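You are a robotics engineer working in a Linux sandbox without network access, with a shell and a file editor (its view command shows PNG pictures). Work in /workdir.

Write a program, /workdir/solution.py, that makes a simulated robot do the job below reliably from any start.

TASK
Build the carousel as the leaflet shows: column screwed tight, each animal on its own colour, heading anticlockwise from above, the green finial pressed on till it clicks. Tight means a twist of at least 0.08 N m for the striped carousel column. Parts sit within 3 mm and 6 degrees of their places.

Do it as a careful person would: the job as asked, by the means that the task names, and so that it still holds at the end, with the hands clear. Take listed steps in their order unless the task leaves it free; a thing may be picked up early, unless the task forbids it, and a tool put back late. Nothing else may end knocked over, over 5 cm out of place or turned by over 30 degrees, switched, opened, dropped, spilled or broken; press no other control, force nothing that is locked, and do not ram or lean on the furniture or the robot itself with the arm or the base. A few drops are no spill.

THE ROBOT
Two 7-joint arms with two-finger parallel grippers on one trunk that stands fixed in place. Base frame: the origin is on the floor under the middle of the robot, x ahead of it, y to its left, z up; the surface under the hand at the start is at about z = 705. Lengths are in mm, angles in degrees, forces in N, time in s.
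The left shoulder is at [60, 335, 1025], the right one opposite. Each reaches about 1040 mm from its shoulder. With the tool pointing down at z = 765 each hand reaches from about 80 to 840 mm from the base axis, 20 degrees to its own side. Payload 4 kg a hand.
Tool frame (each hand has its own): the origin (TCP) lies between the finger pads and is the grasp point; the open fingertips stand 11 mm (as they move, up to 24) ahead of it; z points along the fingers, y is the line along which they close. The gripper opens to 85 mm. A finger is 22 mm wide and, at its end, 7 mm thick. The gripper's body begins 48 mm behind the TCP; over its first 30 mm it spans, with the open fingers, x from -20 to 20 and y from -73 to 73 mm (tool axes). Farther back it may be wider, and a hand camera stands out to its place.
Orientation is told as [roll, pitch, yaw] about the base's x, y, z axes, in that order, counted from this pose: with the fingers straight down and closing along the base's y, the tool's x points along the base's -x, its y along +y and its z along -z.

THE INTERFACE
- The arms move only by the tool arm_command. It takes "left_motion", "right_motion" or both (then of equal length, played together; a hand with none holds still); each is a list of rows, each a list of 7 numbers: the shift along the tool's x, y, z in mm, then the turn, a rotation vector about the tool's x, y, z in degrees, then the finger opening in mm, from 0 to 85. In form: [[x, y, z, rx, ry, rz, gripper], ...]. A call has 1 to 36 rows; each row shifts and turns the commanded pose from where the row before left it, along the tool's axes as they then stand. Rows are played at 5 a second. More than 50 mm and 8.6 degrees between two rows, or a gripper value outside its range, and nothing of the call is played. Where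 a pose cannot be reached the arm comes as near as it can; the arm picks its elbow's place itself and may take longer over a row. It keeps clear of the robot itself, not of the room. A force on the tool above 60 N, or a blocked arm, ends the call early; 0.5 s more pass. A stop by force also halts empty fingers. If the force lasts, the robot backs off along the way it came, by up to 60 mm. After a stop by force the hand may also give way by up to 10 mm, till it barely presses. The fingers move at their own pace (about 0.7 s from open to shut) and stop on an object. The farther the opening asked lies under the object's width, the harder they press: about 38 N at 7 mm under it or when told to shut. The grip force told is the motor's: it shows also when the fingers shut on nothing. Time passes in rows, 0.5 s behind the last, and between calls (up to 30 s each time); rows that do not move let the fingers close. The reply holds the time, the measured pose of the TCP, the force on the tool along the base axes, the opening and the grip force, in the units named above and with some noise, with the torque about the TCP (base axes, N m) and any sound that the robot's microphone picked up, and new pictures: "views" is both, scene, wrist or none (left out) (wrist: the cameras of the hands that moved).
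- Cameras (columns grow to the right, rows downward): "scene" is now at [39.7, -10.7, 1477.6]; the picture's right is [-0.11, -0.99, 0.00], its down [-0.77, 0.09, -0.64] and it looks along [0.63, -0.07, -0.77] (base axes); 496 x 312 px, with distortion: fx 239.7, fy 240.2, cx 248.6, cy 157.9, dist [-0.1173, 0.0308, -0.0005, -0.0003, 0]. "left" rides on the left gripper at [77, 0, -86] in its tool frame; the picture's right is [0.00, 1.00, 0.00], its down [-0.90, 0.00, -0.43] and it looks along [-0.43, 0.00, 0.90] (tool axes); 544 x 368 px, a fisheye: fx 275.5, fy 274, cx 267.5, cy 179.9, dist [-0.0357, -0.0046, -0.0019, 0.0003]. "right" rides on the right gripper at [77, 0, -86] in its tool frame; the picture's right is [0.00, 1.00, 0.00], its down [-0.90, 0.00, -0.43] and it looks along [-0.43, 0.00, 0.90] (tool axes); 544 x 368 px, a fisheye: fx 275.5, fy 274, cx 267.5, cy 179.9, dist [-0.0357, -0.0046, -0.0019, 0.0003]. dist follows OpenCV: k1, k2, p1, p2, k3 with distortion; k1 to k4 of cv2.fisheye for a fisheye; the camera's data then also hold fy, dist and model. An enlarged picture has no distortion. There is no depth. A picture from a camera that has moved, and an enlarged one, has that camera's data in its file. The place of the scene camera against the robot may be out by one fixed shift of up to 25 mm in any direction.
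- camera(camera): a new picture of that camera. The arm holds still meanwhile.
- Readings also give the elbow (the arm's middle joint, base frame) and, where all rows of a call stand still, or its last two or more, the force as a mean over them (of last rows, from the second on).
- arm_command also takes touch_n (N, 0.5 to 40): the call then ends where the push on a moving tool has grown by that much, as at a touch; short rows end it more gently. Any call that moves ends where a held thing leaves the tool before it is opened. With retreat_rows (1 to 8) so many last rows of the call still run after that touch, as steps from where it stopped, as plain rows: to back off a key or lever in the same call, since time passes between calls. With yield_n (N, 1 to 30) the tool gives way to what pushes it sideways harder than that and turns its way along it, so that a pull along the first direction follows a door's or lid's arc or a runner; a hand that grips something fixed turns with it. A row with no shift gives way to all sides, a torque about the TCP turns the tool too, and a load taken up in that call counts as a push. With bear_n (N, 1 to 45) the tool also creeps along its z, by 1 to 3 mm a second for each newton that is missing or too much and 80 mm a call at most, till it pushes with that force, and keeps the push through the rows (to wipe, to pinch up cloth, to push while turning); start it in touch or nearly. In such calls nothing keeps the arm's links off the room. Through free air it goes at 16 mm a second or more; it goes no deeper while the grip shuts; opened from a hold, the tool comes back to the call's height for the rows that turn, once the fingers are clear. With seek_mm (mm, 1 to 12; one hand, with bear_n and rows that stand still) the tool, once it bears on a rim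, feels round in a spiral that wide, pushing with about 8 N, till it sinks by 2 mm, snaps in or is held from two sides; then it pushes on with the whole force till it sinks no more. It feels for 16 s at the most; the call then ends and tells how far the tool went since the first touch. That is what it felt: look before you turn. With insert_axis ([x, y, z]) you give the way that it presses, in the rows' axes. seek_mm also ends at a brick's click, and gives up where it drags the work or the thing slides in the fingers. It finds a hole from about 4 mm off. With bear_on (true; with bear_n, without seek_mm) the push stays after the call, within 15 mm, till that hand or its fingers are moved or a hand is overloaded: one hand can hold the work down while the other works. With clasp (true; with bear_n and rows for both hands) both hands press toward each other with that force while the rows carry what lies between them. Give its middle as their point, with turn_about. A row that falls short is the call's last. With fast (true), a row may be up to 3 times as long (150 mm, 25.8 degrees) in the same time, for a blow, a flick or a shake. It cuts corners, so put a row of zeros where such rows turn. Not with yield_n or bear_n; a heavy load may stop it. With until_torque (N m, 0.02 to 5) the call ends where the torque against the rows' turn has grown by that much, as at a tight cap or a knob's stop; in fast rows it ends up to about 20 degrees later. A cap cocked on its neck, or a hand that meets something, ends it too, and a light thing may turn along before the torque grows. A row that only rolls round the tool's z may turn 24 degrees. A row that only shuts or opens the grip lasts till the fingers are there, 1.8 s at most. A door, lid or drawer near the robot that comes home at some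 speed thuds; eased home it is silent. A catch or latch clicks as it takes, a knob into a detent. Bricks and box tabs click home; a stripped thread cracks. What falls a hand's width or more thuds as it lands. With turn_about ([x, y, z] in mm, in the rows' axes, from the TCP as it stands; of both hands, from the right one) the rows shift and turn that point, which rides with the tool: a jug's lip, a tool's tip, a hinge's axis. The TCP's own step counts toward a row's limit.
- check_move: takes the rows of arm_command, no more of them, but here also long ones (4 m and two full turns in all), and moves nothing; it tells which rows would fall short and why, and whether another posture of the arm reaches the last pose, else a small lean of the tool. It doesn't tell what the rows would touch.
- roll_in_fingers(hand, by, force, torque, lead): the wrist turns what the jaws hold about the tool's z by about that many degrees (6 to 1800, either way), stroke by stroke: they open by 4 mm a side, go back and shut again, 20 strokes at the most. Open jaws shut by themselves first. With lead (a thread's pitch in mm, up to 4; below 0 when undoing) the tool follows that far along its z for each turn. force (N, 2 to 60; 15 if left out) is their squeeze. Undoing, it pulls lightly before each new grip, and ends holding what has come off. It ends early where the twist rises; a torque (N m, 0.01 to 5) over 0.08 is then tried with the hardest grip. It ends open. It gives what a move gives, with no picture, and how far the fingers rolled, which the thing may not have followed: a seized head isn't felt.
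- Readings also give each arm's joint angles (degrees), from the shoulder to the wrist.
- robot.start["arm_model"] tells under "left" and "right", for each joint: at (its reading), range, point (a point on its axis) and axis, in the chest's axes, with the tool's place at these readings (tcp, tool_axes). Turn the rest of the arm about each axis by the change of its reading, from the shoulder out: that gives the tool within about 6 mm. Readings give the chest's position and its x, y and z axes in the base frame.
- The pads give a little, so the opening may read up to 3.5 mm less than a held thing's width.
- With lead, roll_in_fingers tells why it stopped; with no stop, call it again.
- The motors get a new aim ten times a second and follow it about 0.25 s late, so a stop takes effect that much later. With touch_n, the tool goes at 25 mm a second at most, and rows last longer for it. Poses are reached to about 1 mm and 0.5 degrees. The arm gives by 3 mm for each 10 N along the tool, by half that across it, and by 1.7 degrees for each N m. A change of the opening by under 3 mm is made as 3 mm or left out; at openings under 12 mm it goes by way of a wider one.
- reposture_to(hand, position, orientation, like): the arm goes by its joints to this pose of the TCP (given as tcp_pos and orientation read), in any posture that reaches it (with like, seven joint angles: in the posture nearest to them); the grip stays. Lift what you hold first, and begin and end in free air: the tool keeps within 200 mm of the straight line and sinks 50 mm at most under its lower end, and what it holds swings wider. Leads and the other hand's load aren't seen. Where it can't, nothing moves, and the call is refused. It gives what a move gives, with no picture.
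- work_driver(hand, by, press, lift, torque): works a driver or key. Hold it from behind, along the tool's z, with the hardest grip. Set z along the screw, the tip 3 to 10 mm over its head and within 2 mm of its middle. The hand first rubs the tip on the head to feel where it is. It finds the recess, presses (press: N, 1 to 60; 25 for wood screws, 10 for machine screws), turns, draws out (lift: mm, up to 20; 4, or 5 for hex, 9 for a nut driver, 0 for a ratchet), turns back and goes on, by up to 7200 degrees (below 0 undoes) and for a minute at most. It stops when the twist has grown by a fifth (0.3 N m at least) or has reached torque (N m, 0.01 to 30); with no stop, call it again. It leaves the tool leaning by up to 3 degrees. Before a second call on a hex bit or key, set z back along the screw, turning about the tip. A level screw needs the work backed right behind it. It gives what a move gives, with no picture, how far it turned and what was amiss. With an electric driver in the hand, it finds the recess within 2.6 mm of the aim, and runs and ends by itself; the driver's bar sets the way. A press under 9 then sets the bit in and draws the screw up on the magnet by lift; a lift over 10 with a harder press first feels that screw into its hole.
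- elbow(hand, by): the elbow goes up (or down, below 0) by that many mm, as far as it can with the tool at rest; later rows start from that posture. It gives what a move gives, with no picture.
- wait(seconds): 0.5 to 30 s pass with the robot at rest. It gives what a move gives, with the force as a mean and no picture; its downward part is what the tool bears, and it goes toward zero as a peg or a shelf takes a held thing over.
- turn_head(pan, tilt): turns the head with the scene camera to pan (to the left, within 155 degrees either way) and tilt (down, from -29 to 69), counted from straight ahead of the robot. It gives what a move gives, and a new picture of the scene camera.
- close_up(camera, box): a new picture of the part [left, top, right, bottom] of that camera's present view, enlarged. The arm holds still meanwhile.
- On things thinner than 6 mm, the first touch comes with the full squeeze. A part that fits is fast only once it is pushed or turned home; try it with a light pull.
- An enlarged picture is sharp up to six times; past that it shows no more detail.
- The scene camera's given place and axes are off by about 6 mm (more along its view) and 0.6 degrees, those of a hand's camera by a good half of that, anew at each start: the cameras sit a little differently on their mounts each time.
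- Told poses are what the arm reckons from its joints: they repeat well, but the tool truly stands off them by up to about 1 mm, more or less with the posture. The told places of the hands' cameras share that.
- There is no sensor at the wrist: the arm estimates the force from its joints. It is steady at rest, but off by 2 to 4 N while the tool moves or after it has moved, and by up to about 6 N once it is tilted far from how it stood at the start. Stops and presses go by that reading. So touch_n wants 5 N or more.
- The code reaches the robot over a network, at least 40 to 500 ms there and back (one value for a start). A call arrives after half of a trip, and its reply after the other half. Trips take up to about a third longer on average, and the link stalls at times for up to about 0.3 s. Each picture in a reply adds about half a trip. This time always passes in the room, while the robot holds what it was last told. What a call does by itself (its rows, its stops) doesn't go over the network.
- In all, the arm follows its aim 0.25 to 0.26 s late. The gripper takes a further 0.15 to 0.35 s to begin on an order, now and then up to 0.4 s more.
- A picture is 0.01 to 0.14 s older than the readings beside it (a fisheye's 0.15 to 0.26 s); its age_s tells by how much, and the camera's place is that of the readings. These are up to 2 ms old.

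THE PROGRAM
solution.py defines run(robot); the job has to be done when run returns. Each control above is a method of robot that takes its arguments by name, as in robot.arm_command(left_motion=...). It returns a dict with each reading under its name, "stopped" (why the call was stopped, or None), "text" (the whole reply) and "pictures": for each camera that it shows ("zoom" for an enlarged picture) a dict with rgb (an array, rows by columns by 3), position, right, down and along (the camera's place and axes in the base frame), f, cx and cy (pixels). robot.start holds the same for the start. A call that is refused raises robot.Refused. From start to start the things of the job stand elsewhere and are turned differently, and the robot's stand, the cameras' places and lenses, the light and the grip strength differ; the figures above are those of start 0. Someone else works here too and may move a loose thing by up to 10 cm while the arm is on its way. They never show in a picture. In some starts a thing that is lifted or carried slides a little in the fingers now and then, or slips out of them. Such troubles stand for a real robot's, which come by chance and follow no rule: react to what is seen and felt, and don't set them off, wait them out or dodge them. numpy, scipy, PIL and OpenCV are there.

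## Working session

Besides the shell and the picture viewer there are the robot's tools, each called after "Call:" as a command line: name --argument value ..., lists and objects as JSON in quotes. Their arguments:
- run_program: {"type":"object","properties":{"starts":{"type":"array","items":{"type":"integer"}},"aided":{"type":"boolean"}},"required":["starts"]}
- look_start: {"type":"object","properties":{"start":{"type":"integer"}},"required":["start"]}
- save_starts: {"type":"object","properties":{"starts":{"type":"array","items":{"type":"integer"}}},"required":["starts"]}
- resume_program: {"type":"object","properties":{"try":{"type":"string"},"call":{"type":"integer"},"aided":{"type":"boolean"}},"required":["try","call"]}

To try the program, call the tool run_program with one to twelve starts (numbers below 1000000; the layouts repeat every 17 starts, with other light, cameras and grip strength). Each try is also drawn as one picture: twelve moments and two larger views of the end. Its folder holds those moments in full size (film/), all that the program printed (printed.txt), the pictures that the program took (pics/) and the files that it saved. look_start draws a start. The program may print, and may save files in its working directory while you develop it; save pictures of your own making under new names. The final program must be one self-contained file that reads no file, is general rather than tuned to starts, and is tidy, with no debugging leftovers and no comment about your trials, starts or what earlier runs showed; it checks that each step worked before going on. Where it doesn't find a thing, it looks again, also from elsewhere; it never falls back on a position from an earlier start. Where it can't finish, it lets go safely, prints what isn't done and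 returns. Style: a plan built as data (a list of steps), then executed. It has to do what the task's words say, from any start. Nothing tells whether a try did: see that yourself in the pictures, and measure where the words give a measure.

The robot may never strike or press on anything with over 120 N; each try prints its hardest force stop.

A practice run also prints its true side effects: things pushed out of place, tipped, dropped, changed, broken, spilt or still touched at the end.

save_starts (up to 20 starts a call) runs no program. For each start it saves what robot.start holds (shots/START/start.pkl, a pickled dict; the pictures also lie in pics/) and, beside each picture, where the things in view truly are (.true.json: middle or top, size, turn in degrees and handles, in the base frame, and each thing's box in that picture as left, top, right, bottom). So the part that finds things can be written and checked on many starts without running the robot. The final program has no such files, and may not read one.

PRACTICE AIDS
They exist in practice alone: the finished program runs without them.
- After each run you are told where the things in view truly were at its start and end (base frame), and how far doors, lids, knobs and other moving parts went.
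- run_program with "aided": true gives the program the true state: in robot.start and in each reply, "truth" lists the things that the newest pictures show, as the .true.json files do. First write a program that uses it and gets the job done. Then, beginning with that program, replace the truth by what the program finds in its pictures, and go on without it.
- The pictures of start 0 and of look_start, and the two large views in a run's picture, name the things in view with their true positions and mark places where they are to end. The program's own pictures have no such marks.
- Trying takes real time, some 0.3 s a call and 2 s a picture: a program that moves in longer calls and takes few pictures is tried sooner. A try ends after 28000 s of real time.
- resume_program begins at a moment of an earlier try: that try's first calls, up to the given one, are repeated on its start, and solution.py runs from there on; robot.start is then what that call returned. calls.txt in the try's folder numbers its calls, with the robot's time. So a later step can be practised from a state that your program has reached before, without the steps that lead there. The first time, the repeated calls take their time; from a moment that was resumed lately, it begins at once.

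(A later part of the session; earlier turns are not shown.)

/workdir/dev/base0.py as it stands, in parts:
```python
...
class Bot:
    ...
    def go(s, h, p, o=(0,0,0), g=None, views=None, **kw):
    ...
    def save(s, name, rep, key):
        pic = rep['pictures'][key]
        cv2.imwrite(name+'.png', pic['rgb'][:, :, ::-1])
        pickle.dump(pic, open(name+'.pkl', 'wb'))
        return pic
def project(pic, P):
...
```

Call:
run_program --starts '[16]' --aided true

```text
start 16: the program ran to its end; ended at 7 s after 8 calls; force stops 0; side effects: none; picture: runs/002_start16/film.png
truly, at the start (base frame, mm): carousel foot middle [521.0, 33.0, 741.0], turned 94.0 degrees; wooden spacer ring middle [655.0, 247.0, 717.0], turned -98.0 degrees; carousel platform middle [627.0, 402.0, 725.0], turned -78.0 degrees; carousel pole middle [497.0, -134.0, 761.0], turned -90.0 degrees; carousel pole middle [547.0, -134.0, 761.0], turned -90.0 degrees; carousel pole middle [597.0, -134.0, 761.0], turned -90.0 degrees; carousel pole middle [647.0, -134.0, 761.0], turned -90.0 degrees; carousel dog middle [515.0, 452.0, 732.0], turned -90.0 degrees; carousel duck middle [484.0, -223.0, 731.0], turned 85.0 degrees; carousel fish middle [502.0, 339.0, 729.0], turned -110.0 degrees; carousel rabbit middle [485.0, -324.0, 733.0], turned -80.0 degrees; carousel canopy middle [620.0, -246.0, 730.0], turned -104.0 degrees; striped carousel column middle [576.0, 258.0, 765.0], turned -98.0 degrees; carousel finial middle [501.0, 260.0, 724.0], turned -98.0 degrees; wooden play tray middle [590.0, 357.0, 712.0], turned -98.0 degrees; wooden play tray middle [572.0, -239.0, 718.0], turned -90.0 degrees
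truly, at the end (base frame, mm): carousel foot middle [521.0, 33.0, 741.0], turned 94.0 degrees; wooden spacer ring middle [655.0, 247.0, 717.0], turned -98.0 degrees; carousel platform middle [627.0, 402.0, 725.0], turned -78.0 degrees; carousel pole middle [497.0, -134.0, 761.0], turned -90.0 degrees; carousel pole middle [547.0, -134.0, 761.0], turned -90.0 degrees; carousel pole middle [597.0, -134.0, 761.0], turned -90.0 degrees; carousel pole middle [647.0, -134.0, 761.0], turned -90.0 degrees; carousel dog middle [515.0, 452.0, 732.0], turned -90.0 degrees; carousel duck middle [484.0, -223.0, 731.0], turned 85.0 degrees; carousel fish middle [502.0, 339.0, 729.0], turned -110.0 degrees; carousel rabbit middle [485.0, -324.0, 733.0], turned -80.0 degrees; carousel canopy middle [620.0, -246.0, 730.0], turned -104.0 degrees; striped carousel column middle [576.0, 258.0, 765.0], turned -98.0 degrees; carousel finial middle [501.0, 260.0, 724.0], turned -98.0 degrees; leaflet middle [878.0, 222.0, 838.0], turned -90.0 degrees; wooden play tray middle [590.0, 357.0, 712.0], turned -98.0 degrees
go left [ 400  420 1050] -> [399.2, 420.0, 1050.1] [-0.2, -0.3, 0.0] None
3.25 times; it has an f, cx and cy of its own
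{'position': array([  34.2,    3.9, 1470.6]), 'right': array([ 0.0427, -0.9991,  0.    ]), 'down': array([-0.8151, -0.0349, -0.5783]), 'along': array([ 0.5777,  0.0247, -0.8159]), 'f': 754.7, 'cx': 380.6, 'cy': 402.3, 'age_s': 0.037, 'rgb': (312, 496, 3)}
go right [ 400 -350 1050] -> [400.0, -350.1, 1050.4] [0.1, -0.1, 0.0] None
go left [680 190 960] -> [680.5, 191.3, 960.0] [0.3, -25.0, -0.1] None
clock: 6.7
left_tcp_pos: [680.5, 191.3, 960.0]
left_orientation: [0.3, -25.0, -0.1]
left_contact_force: [0.3, -0.8, 0.2]
left_ft_torque: [0.27, 0.15, 0.05]
left_opening: 85.3
left_grip_force: 0.0
left_joint angles: [-13.9, 44.5, -56.0, 82.2, 58.7, 56.9, 125.6]
left_elbow: [340.9, 407.9, 1329.1]
right_tcp_pos: [400.2, -349.8, 1050.2]
right_orientation: [0.0, 0.0, 0.0]
right_contact_force: [0.1, 0.2, -0.2]
right_ft_torque: [-0.07, -0.09, 0.02]
right_opening: 85.3
right_grip_force: 0.1
right_joint angles: [-46.8, 9.4, -50.0, 99.1, 7.4, 74.9, 175.2]
right_elbow: [97.9, -381.9, 1440.9]
left joints allow a turn about the tool's z of: [50.0, -360.0]
chest position: [-0.0, -0.0, 1024.9]
chest axes: [[1.0, 0.0, 0.0], [0.0, 1.0, 0.0], [0.0, 0.0, 1.0]]
head pan, tilt: [2.4, 54.7]
{'position': array([ 573.5,  190.5, 1005.6]), 'right': array([-1.0e-04,  1.0e+00,  6.3e-03]), 'down': array([ 0.6354, -0.0048,  0.7721]), 'along': array([ 0.7722,  0.0042, -0.6354]), 'f': 1034.8, 'cx': -9.4, 'cy': 271.3, 'age_s': 0.198, 'rgb': (544, 544, 3)}
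```

```bash
cd /workdir && ls -R runs/002_start16 | head -60; cat runs/002_start16/calls.txt
```

```text
runs/002_start16:
calls.txt
film
film.png
leaf_hand.pkl
leaf_hand.png
leaf_scene.pkl
leaf_scene.png
leaf_z0.pkl
leaf_z0.png
leaf_z1.pkl
leaf_z1.png
leaf_z2.pkl
leaf_z2.png
leaf_z3.pkl
leaf_z3.png
pics
printed.txt
solution.py

runs/002_start16/film:
00_0s.png
01_0s.png
02_0s.png
03_7s.png
04_7s.png
05_7s.png
06_7s.png
07_7s.png
08_7s.png
09_7s.png
10_7s.png
11_7s.png

runs/002_start16/pics:
000_left.json
000_left.png
000_right.json
000_right.png
000_scene.json
000_scene.png
002_zoom.json
002_zoom.png
004_left.json
004_left.png
006_zoom.json
006_zoom.png
007_zoom.json
007_zoom.png
008_zoom.json
008_zoom.png
009_zoom.json
009_zoom.png
1 1.4 s arm_command
2 1.4 s close_up
3 3.4 s arm_command
4 6.7 s arm_command
5 6.8 s close_up
6 6.9 s close_up
7 7.0 s close_up
8 7.1 s close_up
```

View /workdir/runs/002_start16/leaf_scene.png

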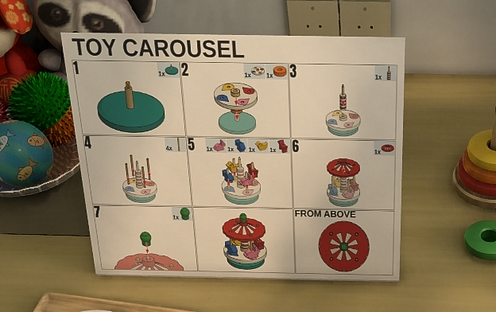

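View /workdir/runs/002_start16/leaf_hand.png

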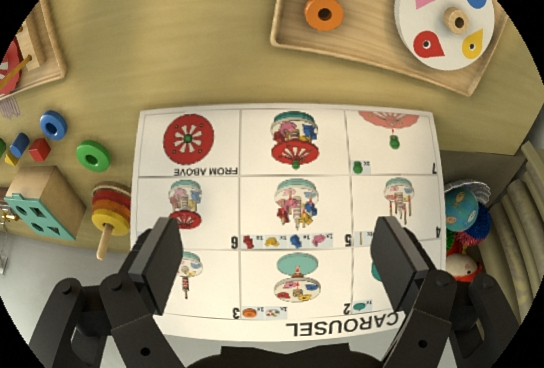

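View /workdir/runs/002_start16/film.png

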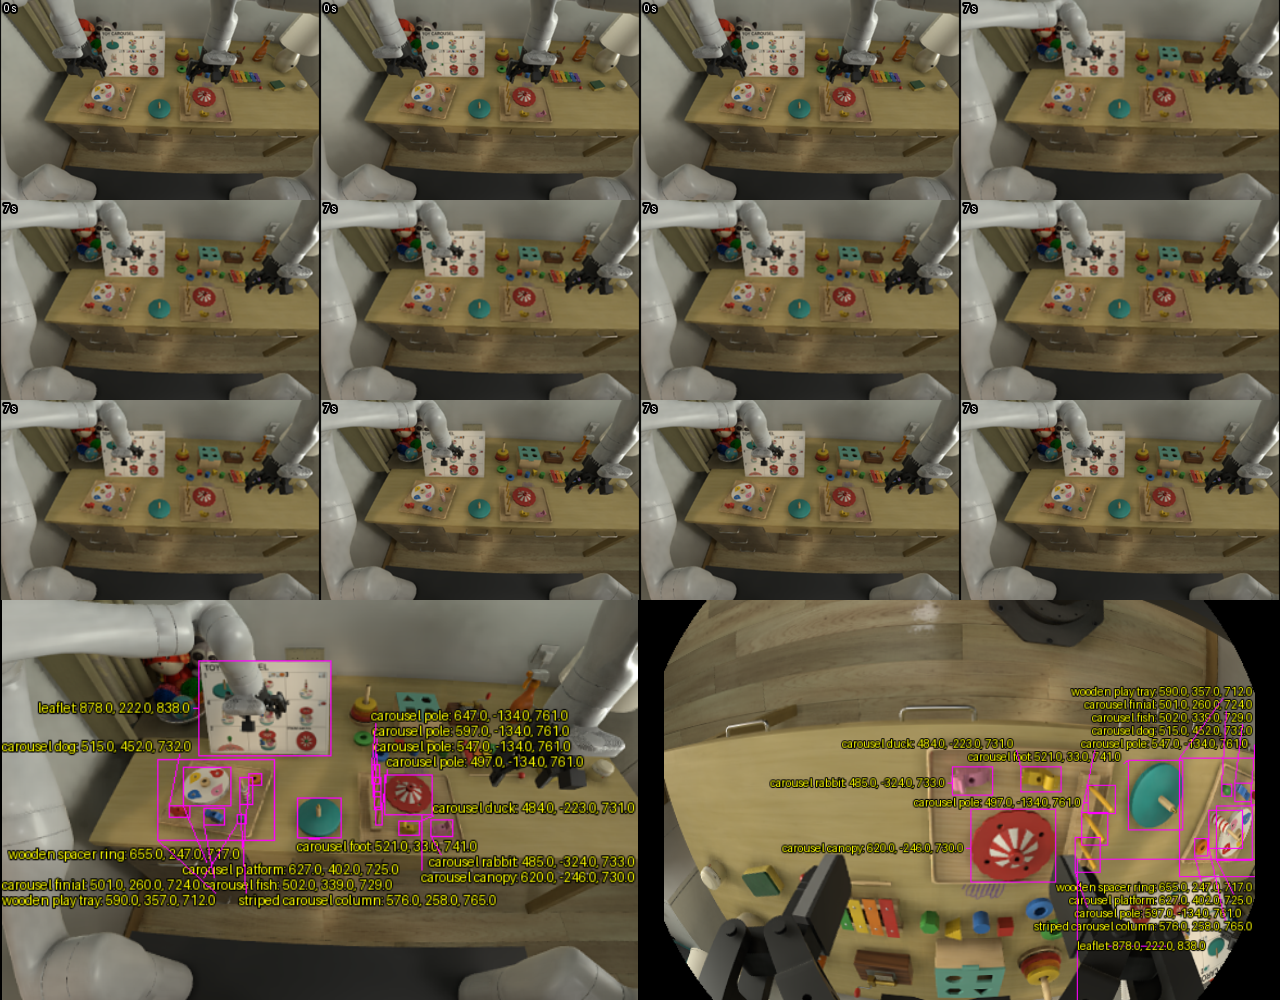

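```bash
cd /workdir && cat dev/base0.py > solution.py; cat >> solution.py <<'EOF'
def zoom_at(b, cam, pic, P, half, name):
    u = project(pic, np.array(P, float))[0]
    r = b.r.close_up(camera=cam, box=[float(u[0]-half), float(u[1]-half), float(u[0]+half), float(u[1]+half)])
    print(name, u, r['text'])
    return b.save(name, r, 'zoom')
def run(robot):
    b = Bot(robot)
    b.go('right', [400, -350, 1050])
    r = b.go('left', [680, 200, 1010], (0, -25, 0), views='wrist'); pic = b.save('leaf_hand', r, 'left')
    print(r['truth'])
    for j, (x, z) in enumerate([(912, 897), (873, 830), (835, 763)]):
        for i, y in enumerate([350, 222, 94]):
            zoom_at(b, 'left', pic, [x, y, z], 55, f'panel{j*3+i+1}')
    # the parts
    for nm, P in [('platform', [627, 402, 725]), ('column', [576, 258, 765]), ('ring', [655, 247, 717]), ('finial', [501, 260, 724]), ('dog', [515, 452, 732]), ('fish', [502, 339, 729]), ('foot', [521, 33, 741])]:
        r = b.go('left', [P[0]-40, P[1], 880], (0, 0, 0), views='wrist'); pic = b.save('w_'+nm, r, 'left')
        zoom_at(b, 'left', pic, P, 90 if nm in ('platform', 'column', 'foot') else 45, 'z_'+nm)
    b.go('left', [400, 420, 1050])
    for nm, P in [('canopy', [620, -246, 730]), ('duck', [484, -223, 731]), ('rabbit', [485, -324, 733]), ('poles', [572, -134, 761])]:
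        r = b.go('right', [P[0]-40, P[1], 880], (0, 0, 0), views='wrist'); pic = b.save('w_'+nm, r, 'right')
        zoom_at(b, 'right', pic, P, 90 if nm in ('canopy', 'poles') else 45, 'z_'+nm)
EOF
```

```text
(no output)
```

Call:
run_program --starts '[16]' --aided true

```text
start 16: the program ran to its end; ended at 28 s after 34 calls; force stops 0; side effects: none; picture: runs/003_start16/film.png
truly, at the start (base frame, mm): carousel foot middle [521.0, 33.0, 741.0], turned 94.0 degrees; wooden spacer ring middle [655.0, 247.0, 717.0], turned -98.0 degrees; carousel platform middle [627.0, 402.0, 725.0], turned -78.0 degrees; carousel pole middle [497.0, -134.0, 761.0], turned -90.0 degrees; carousel pole middle [547.0, -134.0, 761.0], turned -90.0 degrees; carousel pole middle [597.0, -134.0, 761.0], turned -90.0 degrees; carousel pole middle [647.0, -134.0, 761.0], turned -90.0 degrees; carousel dog middle [515.0, 452.0, 732.0], turned -90.0 degrees; carousel duck middle [484.0, -223.0, 731.0], turned 85.0 degrees; carousel fish middle [502.0, 339.0, 729.0], turned -110.0 degrees; carousel rabbit middle [485.0, -324.0, 733.0], turned -80.0 degrees; carousel canopy middle [620.0, -246.0, 730.0], turned -104.0 degrees; striped carousel column middle [576.0, 258.0, 765.0], turned -98.0 degrees; carousel finial middle [501.0, 260.0, 724.0], turned -98.0 degrees; wooden play tray middle [590.0, 357.0, 712.0], turned -98.0 degrees; wooden play tray middle [572.0, -239.0, 718.0], turned -90.0 degrees
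truly, at the end (base frame, mm): carousel foot middle [521.0, 33.0, 741.0], turned 94.0 degrees; wooden spacer ring middle [655.0, 247.0, 717.0], turned -98.0 degrees; carousel platform middle [627.0, 402.0, 725.0], turned -78.0 degrees; carousel pole middle [497.0, -134.0, 761.0], turned -90.0 degrees; carousel pole middle [547.0, -134.0, 761.0], turned -90.0 degrees; carousel pole middle [597.0, -134.0, 761.0], turned -90.0 degrees; carousel pole middle [647.0, -134.0, 761.0], turned -90.0 degrees; carousel dog middle [515.0, 452.0, 732.0], turned -90.0 degrees; carousel duck middle [484.0, -223.0, 731.0], turned 85.0 degrees; carousel fish middle [502.0, 339.0, 729.0], turned -110.0 degrees; carousel rabbit middle [485.0, -324.0, 733.0], turned -80.0 degrees; carousel canopy middle [620.0, -246.0, 730.0], turned -104.0 degrees; striped carousel column middle [576.0, 258.0, 765.0], turned -98.0 degrees; carousel finial middle [501.0, 260.0, 724.0], turned -98.0 degrees; wooden play tray middle [572.0, -239.0, 718.0], turned -90.0 degrees; blue stacking ring middle [785.0, -170.0, 714.0], turned -90.0 degrees
truly, parts that move: top grey drawer slides from 0 (shut) to 296 (open) mm: 0 at the start, 0 to 0 on the way, 0 at the end; left birch drawer slides from 0 (shut) to 304 (open) mm: 0 at the start, 0 to 0 on the way, 0 at the end; middle birch drawer slides from 0 (shut) to 304 (open) mm: 0 at the start, 0 to 0 on the way, 0 at the end
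[705.0, 719.0]}]
panel1 [373.30296972 246.08424001] 3.57 times; it has an f, cx and cy of its own
panel2 [284.41478213 249.58038075] 4.34 times; it has an f, cx and cy of its own
panel3 [191.53045532 247.47748786] 4.00 times; it has an f, cx and cy of its own
panel4 [372.30428384 192.61657592] 3.93 times; it has an f, cx and cy of its own
panel5 [284.38045339 193.05254567] 4.71 times; it has an f, cx and cy of its own
panel6 [192.54576697 192.43978994] 4.33 times; it has an f, cx and cy of its own
panel7 [368.46586764 141.81745901] 3.85 times; it has an f, cx and cy of its own
panel8 [283.82152563 139.58159086] 4.60 times; it has an f, cx and cy of its own
panel9 [195.70561291 140.276763  ] 4.24 times; it has an f, cx and cy of its own
go left [587 402 880] -> [588.6, 403.5, 879.9] [-0.3, -0.6, -0.4] None
z_platform [267.3639276  179.07762902] 2.76 times; it has an f, cx and cy of its own
go left [536 258 880] -> [536.6, 258.3, 879.4] [0.6, 0.0, 0.1] None
z_column [265.84400826 202.60445086] 2.70 times; it has an f, cx and cy of its own
go left [615 247 880] -> [615.7, 247.3, 878.2] [-0.3, 0.5, 0.0] None
z_ring [268.50386277 180.01603323] 5.89 times; it has an f, cx and cy of its own
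go left [461 260 880] -> [459.1, 260.3, 880.7] [0.3, -0.5, 0.1] None
z_finial [266.58375621 181.48090467] 5.89 times; it has an f, cx and cy of its own
go left [475 452 880] -> [475.8, 451.9, 878.7] [-0.3, 0.3, -0.1] None
z_dog [268.4169662  185.69101061] 5.89 times; it has an f, cx and cy of its own
go left [462 339 880] -> [462.1, 337.9, 879.8] [0.5, -0.2, 0.1] None
z_fish [267.56898844 183.34132593] 5.88 times; it has an f, cx and cy of its own
go left [481  33 880] -> [481.5, 33.9, 881.2] [0.0, 0.1, 0.3] None
z_foot [266.62505555 188.95193794] 2.75 times; it has an f, cx and cy of its own
go left [ 400  420 1050] -> [401.1, 420.5, 1048.1] [-0.4, -0.3, -0.5] None
go right [ 580 -246  880] -> [580.0, -246.2, 879.7] [0.0, 0.0, 0.0] None
z_canopy [267.62297891 183.89489922] 2.76 times; it has an f, cx and cy of its own
go right [ 444 -223  880] -> [444.4, -222.9, 880.1] [0.0, 0.0, 0.0] None
z_duck [267.05363903 183.41427165] 5.89 times; it has an f, cx and cy of its own
go right [ 445 -324  880] -> [444.4, -324.6, 880.1] [0.2, 0.0, 0.0] None
z_rabbit [267.63220667 185.53014278] 5.88 times; it has an f, cx and cy of its own
go right [ 532 -134  880] -> [532.1, -132.8, 879.2] [-0.1, 0.1, 0.0] None
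z_poles [266.46030784 200.35814059] 2.71 times; it has an f, cx and cy of its own
```

```bash
cd /workdir && cat > dev/mont.py <<'EOF'
import sys, cv2, numpy as np, glob
def mont(files, out, cols=3, size=None, rot=False, label=True):
    ims=[]
    for f in files:
        im=cv2.imread(f) if isinstance(f,str) else f
        if rot: im=im[::-1,::-1].copy()
        if size: 
            s=size/max(im.shape[:2]); im=cv2.resize(im,None,fx=s,fy=s,interpolation=cv2.INTER_AREA if s<1 else cv2.INTER_CUBIC)
        if label and isinstance(f,str): cv2.putText(im,f.split('/')[-1],(4,14),0,0.5,(0,255,255),1)
        ims.append(im)
    H=max(i.shape[0] for i in ims); W=max(i.shape[1] for i in ims)
    rows=(len(ims)+cols-1)//cols
    M=np.zeros((rows*H,cols*W,3),np.uint8)
    for k,i in enumerate(ims):
        M[k//cols*H:k//cols*H+i.shape[0],k%cols*W:k%cols*W+i.shape[1]]=i
    cv2.imwrite(out,M)
if __name__=='__main__':
    a=sys.argv[1:]
    mont(a[4:],a[0],int(a[1]),int(a[2]) or None,int(a[3]))
EOF
python3 dev/mont.py tmp/m.png 3 0 1 runs/003_start16/panel*.png
python3 dev/mont.py tmp/m2.png 3 0 1 runs/003_start16/z_{platform,column,ring,finial,dog,fish}.png
python3 dev/mont.py tmp/m3.png 3 0 1 runs/003_start16/z_{foot,canopy,duck,rabbit,poles}.png; grep -o "{'name': 'leaflet[^}]*}" runs/003_start16/printed.txt
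```

```text
{'name': 'leaflet', 'centre': [878.0, 222.0, 838.0], 'size': [420.0, 193.0, 265.0], 'yaw': -90.0, 'tilt': 0, 'foot_top_z': [705.0, 970.0]}
```

View /workdir/tmp/m.png

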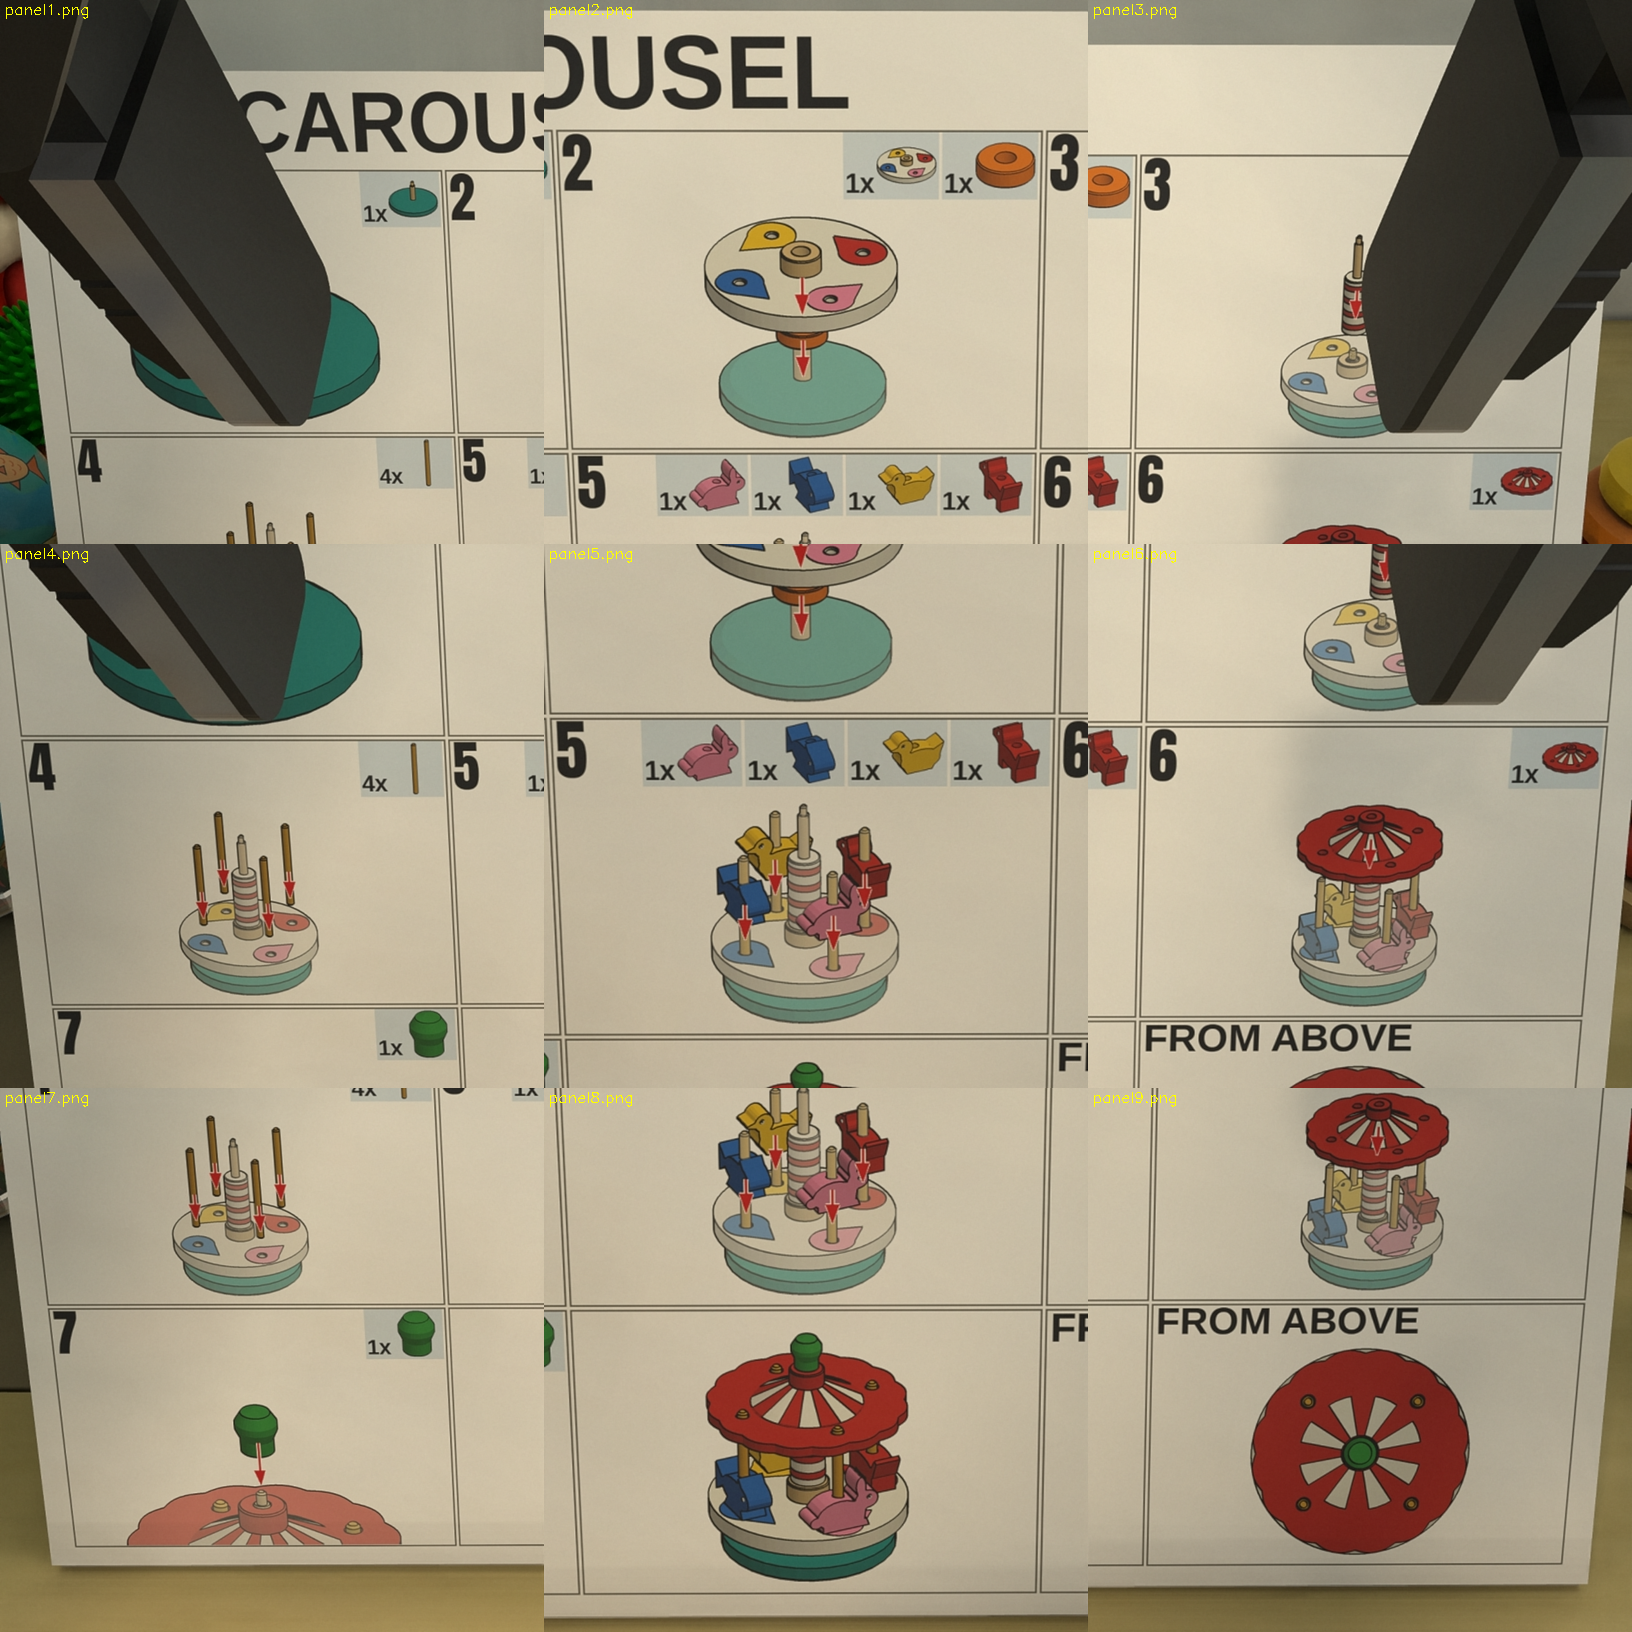

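View /workdir/tmp/m2.png

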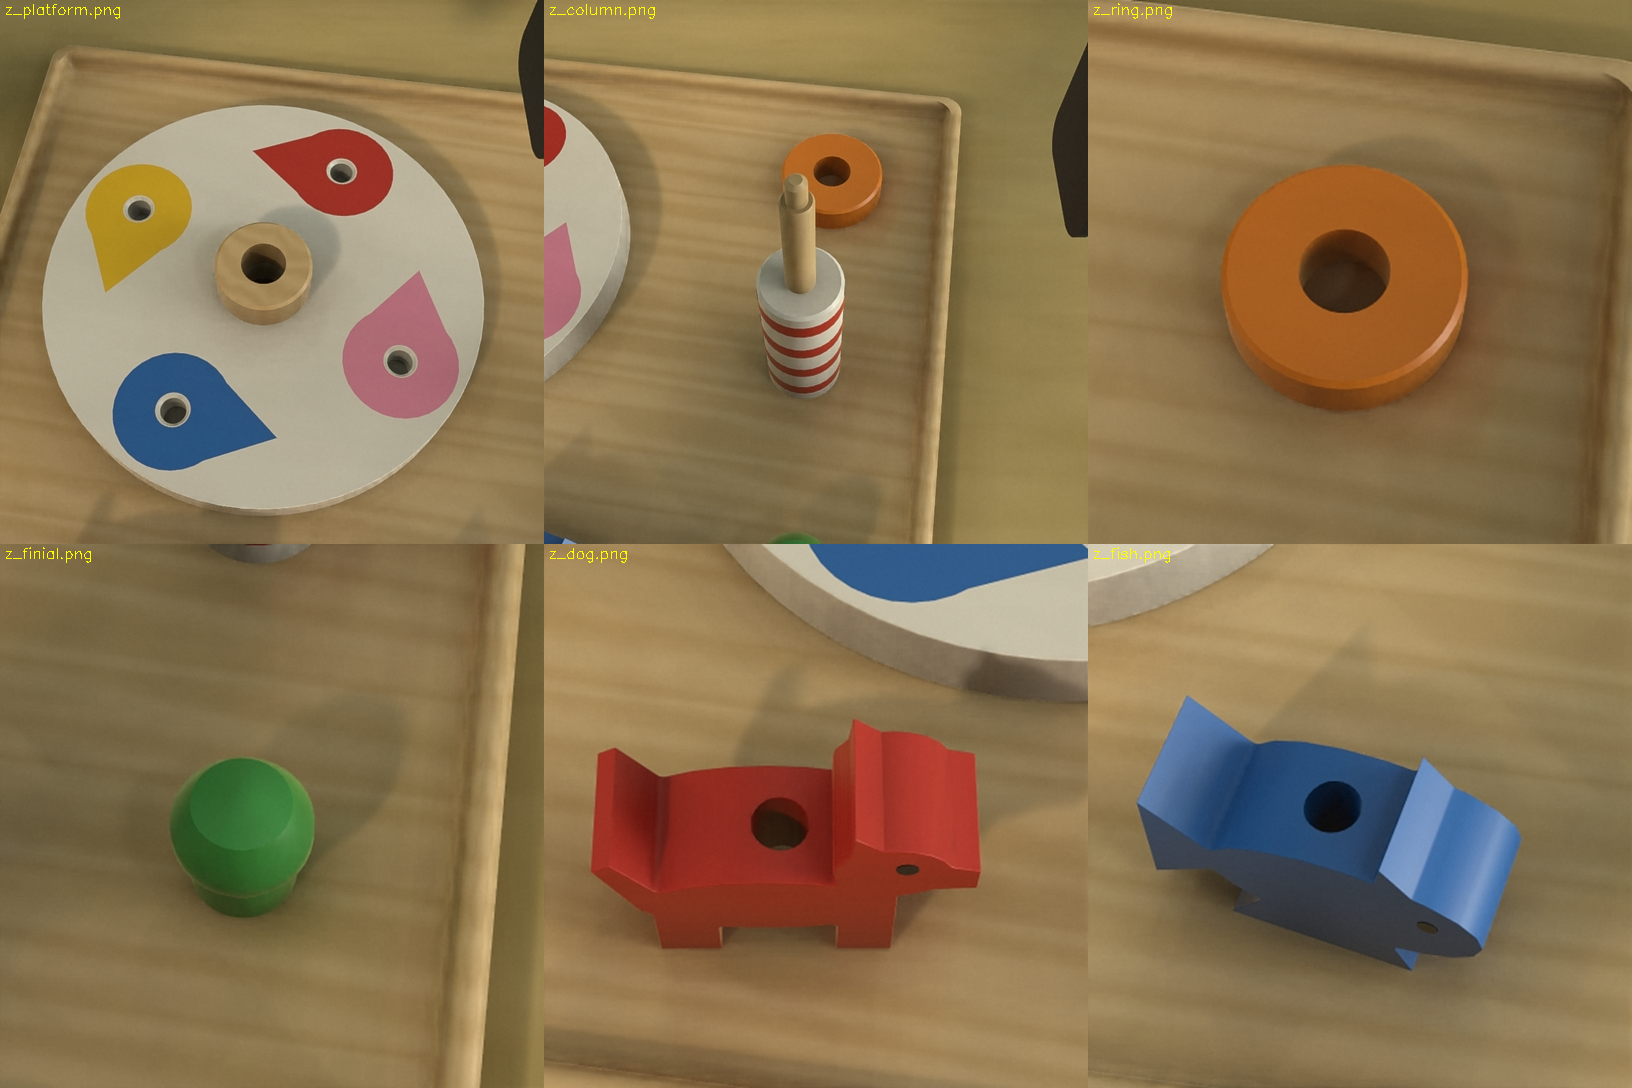

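View /workdir/tmp/m3.png

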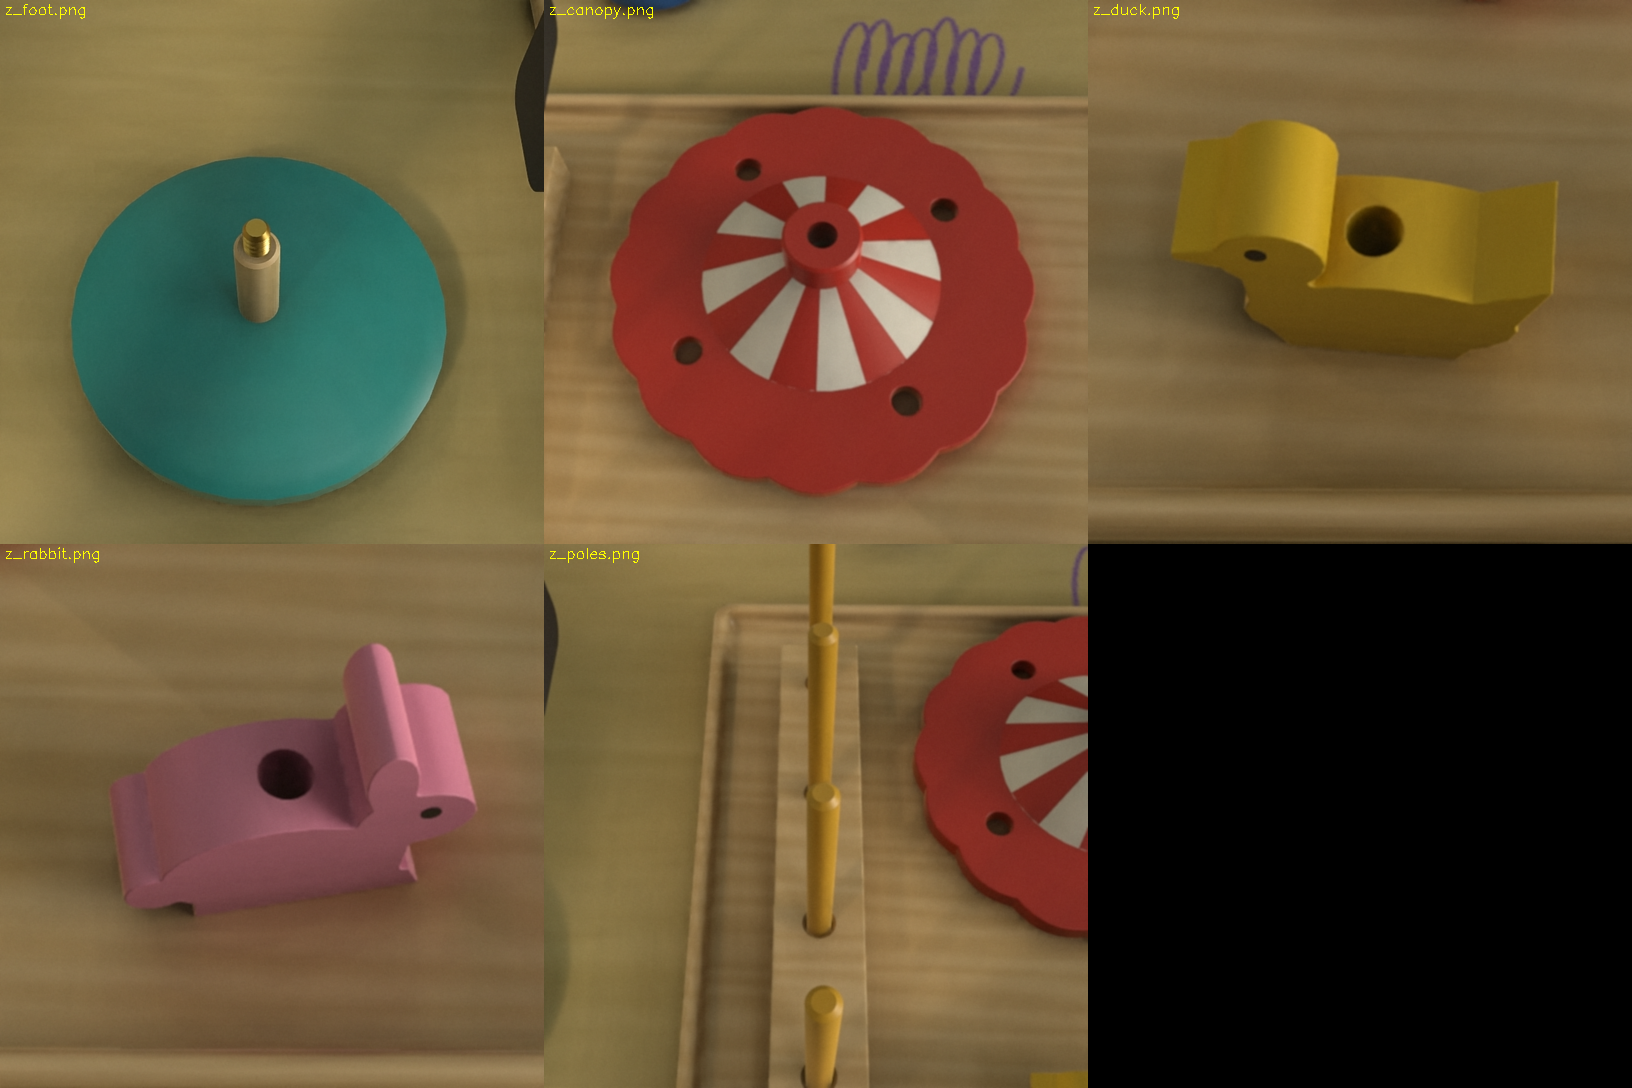

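```bash
cd /workdir && cat > dev/base1.py <<'EOF'
import numpy as np, cv2, pickle, time
from scipy.spatial.transform import Rotation as Rot
R0 = np.diag([-1., 1., -1.])
def rpy2R(o):
    return Rot.from_euler('xyz', o, degrees=True).as_matrix() @ R0
CAM = np.array([77., 0, -86]); LOOK = np.array([-0.4278, 0, 0.9039])
class Bot:
    def __init__(s, robot):
        s.r = robot; s.last = robot.start; s.n = 0
        s.cmd = {h: (np.array(robot.start[h+'_tcp_pos'], float), np.array(robot.start[h+'_orientation'], float)) for h in ('left','right')}
        s.grip = {h: min(85., robot.start[h+'_opening']) for h in ('left','right')}
    def pose(s, h):
        return np.array(s.last[h+'_tcp_pos'], float), rpy2R(s.last[h+'_orientation'])
    def go(s, h, p, o=(0,0,0), g=None, views=None, still=0, step=40., **kw):
        p0, o0 = s.cmd[h]; p = np.array(p, float); o = np.array(o, float)
        if g is not None: s.grip[h] = g
        n = int(max(1, np.ceil(np.linalg.norm(p-p0)/step), np.ceil(np.abs(o-o0).sum()/8.4)))
        rows = []
        for i in range(n):
            Ra, Rb = rpy2R(o0+(o-o0)*i/n), rpy2R(o0+(o-o0)*(i+1)/n)
            rows.append([float(x) for x in list(Ra.T @ (p-p0)/n) + list(Rot.from_matrix(Ra.T@Rb).as_rotvec(degrees=True)) + [s.grip[h]]])
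        rows += [[0,0,0,0,0,0,s.grip[h]]]*still
        for i in range(0, len(rows), 36):
            k = dict(kw)
            if views and i+36 >= len(rows): k['views'] = views
            s.last = s.r.arm_command(**{h+'_motion': rows[i:i+36]}, **k)
        s.cmd[h] = (p, o)
        s.report(h, 'go')
        return s.last
    def report(s, h, tag):
        p, o = s.cmd[h]; q, R = s.pose(h)
        print(tag, h, np.round(p,1), o, 'err', np.round(q-p,1), np.round(Rot.from_matrix(R @ rpy2R(o).T).as_rotvec(degrees=True),2), 'F', s.last[h+'_contact_force'], 'open', s.last[h+'_opening'], s.last[h+'_joint angles'], s.last['stopped'])
    def save(s, name, rep, key, h=None):
        pic = dict(rep['pictures'][key])
        if h: pic['tcp'], pic['R'] = s.pose(h)
        cv2.imwrite(name+'.png', pic['rgb'][:, :, ::-1])
        pickle.dump(pic, open(name+'.pkl', 'wb'))
        return pic
    def aim(s, h, P, dist, o, views='wrist'):
        R = rpy2R(o)
        p = np.array(P, float) - R @ (CAM + LOOK*dist)
        return s.go(h, p, o, views=views, still=3)
def project(pic, P):
    P = np.atleast_2d(P) - pic['position']
    x, y, z = P @ pic['right'], P @ pic['down'], P @ pic['along']
    d = pic.get('dist'); m = pic.get('model')
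    if m == 'fisheye':
        r = np.hypot(x, y) + 1e-9; t = np.arctan2(r, z)
        td = t*(1+d[0]*t**2+d[1]*t**4+d[2]*t**6+d[3]*t**8)
        a, b = x/r*td, y/r*td
    else:
        a, b = x/z, y/z
        if m == 'radial':
            r2 = a*a+b*b; k = 1+d[0]*r2+d[1]*r2**2+d[4]*r2**3
            a, b = a*k+2*d[2]*a*b+d[3]*(r2+2*a*a), b*k+d[2]*(r2+2*b*b)+2*d[3]*a*b
    return np.stack([pic['cx']+pic['f']*a, pic['cy']+pic.get('fy', pic['f'])*b], -1)
def zoom(b, h, half, name, c=(267.5, 180)):
    r = b.r.close_up(camera=h, box=[float(c[0]-half), float(c[1]-half), float(c[0]+half), float(c[1]+half)])
    return b.save(name, r, 'zoom', h)
EOF
cat dev/base1.py > solution.py; cat >> solution.py <<'EOF'
def run(robot):
    b = Bot(robot); t0 = time.time()
    b.go('right', [400, -400, 1050])
    P = [627, 402, 725]
    k = 0
    for dist, o in [(270, (0,0,0)), (270, (0,20,0)), (350, (0,0,0)), (270, (0,-15,0)), (270, (0,0,45)), (270, (0,0,90)), (270, (0,20,90)), (270, (0,0,135)), (270, (0,0,180)), (270, (0,20,180)), (350, (0,20,180)), (270, (0,0,225)), (270,(0,0,270))]:
        b.aim('left', P, dist, o, views=None)
        zoom(b, 'left', 90*270/dist, f'plat{k:02d}'); k += 1
        if k < 4:
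            b.last = robot.wait(seconds=1); b.report('left', 'wait')
    print('t', time.time()-t0)
    b.go('left', [450, 400, 950], (0,0,0))
    for nm, P, half in [('dog', [515, 452, 732], 50), ('fish', [502, 339, 729], 50), ('finial', [501, 260, 724], 45), ('column', [576, 258, 765], 80), ('ring', [655, 247, 717], 45), ('foot', [521, 33, 741], 90), ('platform', [627, 402, 725], 90)]:
        for j, (dist, o) in enumerate([(250, (0,20,0)), (230, (0,-15,0)), (260, (0,-45,0))]):
            if j == 2 and nm in ('ring',): continue
            if nm in ('ring', 'column') : dist += 40
            if nm == 'platform' and j == 2: dist = 340
            b.aim('left', P, dist, o, views=None)
            zoom(b, 'left', half, f'{nm}{j}')
        b.go('left', [P[0]-100, P[1], 900], (0,0,0))
    b.go('left', [400, 420, 1050])
    for nm, P, half in [('duck', [484, -223, 731], 50), ('rabbit', [485, -324, 733], 50), ('canopy', [620, -246, 730], 90), ('pole', [497, -134, 761], 70)]:
        for j, (dist, o) in enumerate([(250, (0,20,0)), (230, (0,-15,0)), (260, (0,-45,0))]):
            if nm == 'canopy': dist += 40 + 40*(j == 2)
            b.aim('right', P, dist, o, views=None)
            zoom(b, 'right', half, f'{nm}{j}')
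        b.go('right', [P[0]-100, P[1], 900], (0,0,0))
    for k, (dist, o) in enumerate([(270, (0,0,0)), (270, (0,0,-60)), (270, (0,0,-120)), (270, (0,0,-180)), (270, (0,0,-240))]):
        b.aim('right', [620, -246, 730], dist, o, views=None)
        zoom(b, 'right', 90, f'canopy{k+3}')
    print('t', time.time()-t0)
EOF
```

```text
(no output)
```

Call:
run_program --starts '[16]'

```text
start 16: the program ran to its end; ended at 173 s after 117 calls; force stops 0; side effects: none; picture: runs/004_start16/film.png
truly, at the start (base frame, mm): carousel foot middle [521.0, 33.0, 741.0], turned 94.0 degrees; wooden spacer ring middle [655.0, 247.0, 717.0], turned -98.0 degrees; carousel platform middle [627.0, 402.0, 725.0], turned -78.0 degrees; carousel pole middle [497.0, -134.0, 761.0], turned -90.0 degrees; carousel pole middle [547.0, -134.0, 761.0], turned -90.0 degrees; carousel pole middle [597.0, -134.0, 761.0], turned -90.0 degrees; carousel pole middle [647.0, -134.0, 761.0], turned -90.0 degrees; carousel dog middle [515.0, 452.0, 732.0], turned -90.0 degrees; carousel duck middle [484.0, -223.0, 731.0], turned 85.0 degrees; carousel fish middle [502.0, 339.0, 729.0], turned -110.0 degrees; carousel rabbit middle [485.0, -324.0, 733.0], turned -80.0 degrees; carousel canopy middle [620.0, -246.0, 730.0], turned -104.0 degrees; striped carousel column middle [576.0, 258.0, 765.0], turned -98.0 degrees; carousel finial middle [501.0, 260.0, 724.0], turned -98.0 degrees; wooden play tray middle [590.0, 357.0, 712.0], turned -98.0 degrees; wooden play tray middle [572.0, -239.0, 718.0], turned -90.0 degrees
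truly, at the end (base frame, mm): carousel foot middle [521.0, 33.0, 741.0], turned 94.0 degrees; wooden spacer ring middle [655.0, 247.0, 717.0], turned -98.0 degrees; carousel platform middle [627.0, 402.0, 725.0], turned -78.0 degrees; carousel pole middle [497.0, -134.0, 761.0], turned -90.0 degrees; carousel pole middle [547.0, -134.0, 761.0], turned -90.0 degrees; carousel pole middle [597.0, -134.0, 761.0], turned -90.0 degrees; carousel pole middle [647.0, -134.0, 761.0], turned -90.0 degrees; carousel dog middle [515.0, 452.0, 732.0], turned -90.0 degrees; carousel duck middle [484.0, -223.0, 731.0], turned 85.0 degrees; carousel fish middle [502.0, 339.0, 729.0], turned -110.0 degrees; carousel rabbit middle [485.0, -324.0, 733.0], turned -80.0 degrees; carousel canopy middle [620.0, -246.0, 730.0], turned -104.0 degrees; striped carousel column middle [576.0, 258.0, 765.0], turned -98.0 degrees; carousel finial middle [501.0, 260.0, 724.0], turned -98.0 degrees; wooden play tray middle [572.0, -239.0, 718.0], turned -90.0 degrees; blue cylinder block middle [808.0, -293.0, 724.0], turned -73.0 degrees
truly, parts that move: top grey drawer slides from 0 (shut) to 296 (open) mm: 0 at the start, 0 to 0 on the way, 0 at the end; left birch drawer slides from 0 (shut) to 304 (open) mm: 0 at the start, 0 to 0 on the way, 0 at the end; middle birch drawer slides from 0 (shut) to 304 (open) mm: 0 at the start, 0 to 0 on the way, 0 at the end
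 F [-0.1, -0.5, 0.0] open 85.3 [-43.7, 36.9, -63.6, 144.7, 107.5, 37.3, 70.7] None
go right [ 385. -324.  900.] [0. 0. 0.] err [80.   1.1  3.8] [ 0.49 20.1  -0.09] F [0.9, 2.5, -0.8] open 85.3 [-32.5, 53.5, -65.3, 85.4, 36.9, 89.0, 143.4] None
go right [ 636.  -246.   911.6] [ 0. 20.  0.] err [-29.2 -32.3 -53.1] [ 1.0e-02  1.2e+01 -1.0e-01] F [0.6, 2.2, 0.5] open 85.3 [-1.9, 75.1, -38.1, 23.2, 29.4, 117.6, 166.1] None
go right [ 541.9 -246.   872.7] [  0. -15.   0.] err [-35.  -32.1 -32.7] [-0.09 11.8  -0.12] F [-1.6, 0.1, -1.1] open 85.3 [-27.1, 44.8, -54.3, 104.7, 47.6, 52.7, 130.9] None
go right [ 415.1 -246.   838.1] [  0. -45.   0.] err [ -6.7 -32.2  -4.1] [ 0.1  19.4  -0.04] F [-0.4, -0.9, -0.3] open 85.3 [-17.8, 26.5, -40.4, 144.9, 115.7, 26.2, 51.5] None
go right [ 520. -246.  900.] [0. 0. 0.] err [  7.7 -31.5 -42.3] [ 0.36 19.6   0.13] F [0.6, 1.6, -0.5] open 85.3 [-17.2, 55.5, -46.6, 73.8, 29.9, 84.0, 150.8] None
go right [ 516.7 -134.   902.8] [ 0. 20.  0.] err [  9.  -32.6 -41.8] [-0.21 19.3  -0.15] F [0.6, 4.0, 0.1] open 85.3 [1.8, 71.3, -43.9, 41.6, 22.4, 111.7, 148.1] None
go right [ 444.8 -134.   873.2] [  0. -15.   0.] err [  3.2 -32.1 -15.9] [ 0.02 19.3  -0.1 ] F [0.2, 1.3, 0.2] open 85.3 [-8.4, 40.5, -47.2, 101.9, 31.9, 56.6, 128.2] None
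go right [ 367.4 -134.   842.2] [  0. -45.   0.] err [ -2.5 -32.1  10.9] [ 0.03 19.2  -0.2 ] F [0.2, -0.9, -0.3] open 85.3 [29.3, 18.7, -17.7, 141.4, 86.3, 23.7, 52.6] None
go right [ 397. -134.  900.] [0. 0. 0.] err [ 14.7 -32.2  -1.4] [ 0.36 19.3   0.13] F [0.0, 1.6, 0.2] open 85.3 [-9.6, 43.0, -49.5, 92.2, 20.7, 74.9, 136.0] None
go right [ 581.5 -246.   888.1] [0. 0. 0.] err [ -0.5 -33.1 -62.7] [-0.2  19.4   0.03] F [0.5, 2.4, 1.5] open 85.3 [-12.0, 62.3, -41.7, 60.8, 30.6, 87.1, 155.5] None
go right [ 600.7 -212.7  888.1] [  0.   0. -60.] err [ -1.2 -32.3 -69.3] [-1.600e-01  1.936e+01  1.000e-02] F [-0.9, 1.9, -0.1] open 85.3 [-3.0, 62.2, -27.6, 54.5, 19.5, 86.7, 100.5] None
go right [ 639.3 -212.7  888.1] [   0.    0. -120.] err [ -3.5 -32.6 -81.9] [ 0.23 19.44 -0.12] F [1.0, 3.1, 1.5] open 85.3 [2.7, 67.1, -14.1, 41.3, 9.2, 91.7, 48.1] None
go right [ 658.5 -246.   888.1] [   0.    0. -180.] err [ -4.7 -32.4 -88.6] [-0.12 19.3   0.12] F [1.1, 1.5, 0.6] open 85.3 [3.6, 69.6, -2.2, 35.3, 0.6, 94.4, -4.7] None
go right [ 639.3 -279.3  888.1] [   0.    0. -240.] err [ -3.7 -32.  -81.5] [ 0.13 19.41  0.14] F [-0.1, 3.6, 1.0] open 85.3 [4.4, 65.0, 9.1, 44.4, -8.1, 90.4, -57.6] None
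t 145.78185963630676
```

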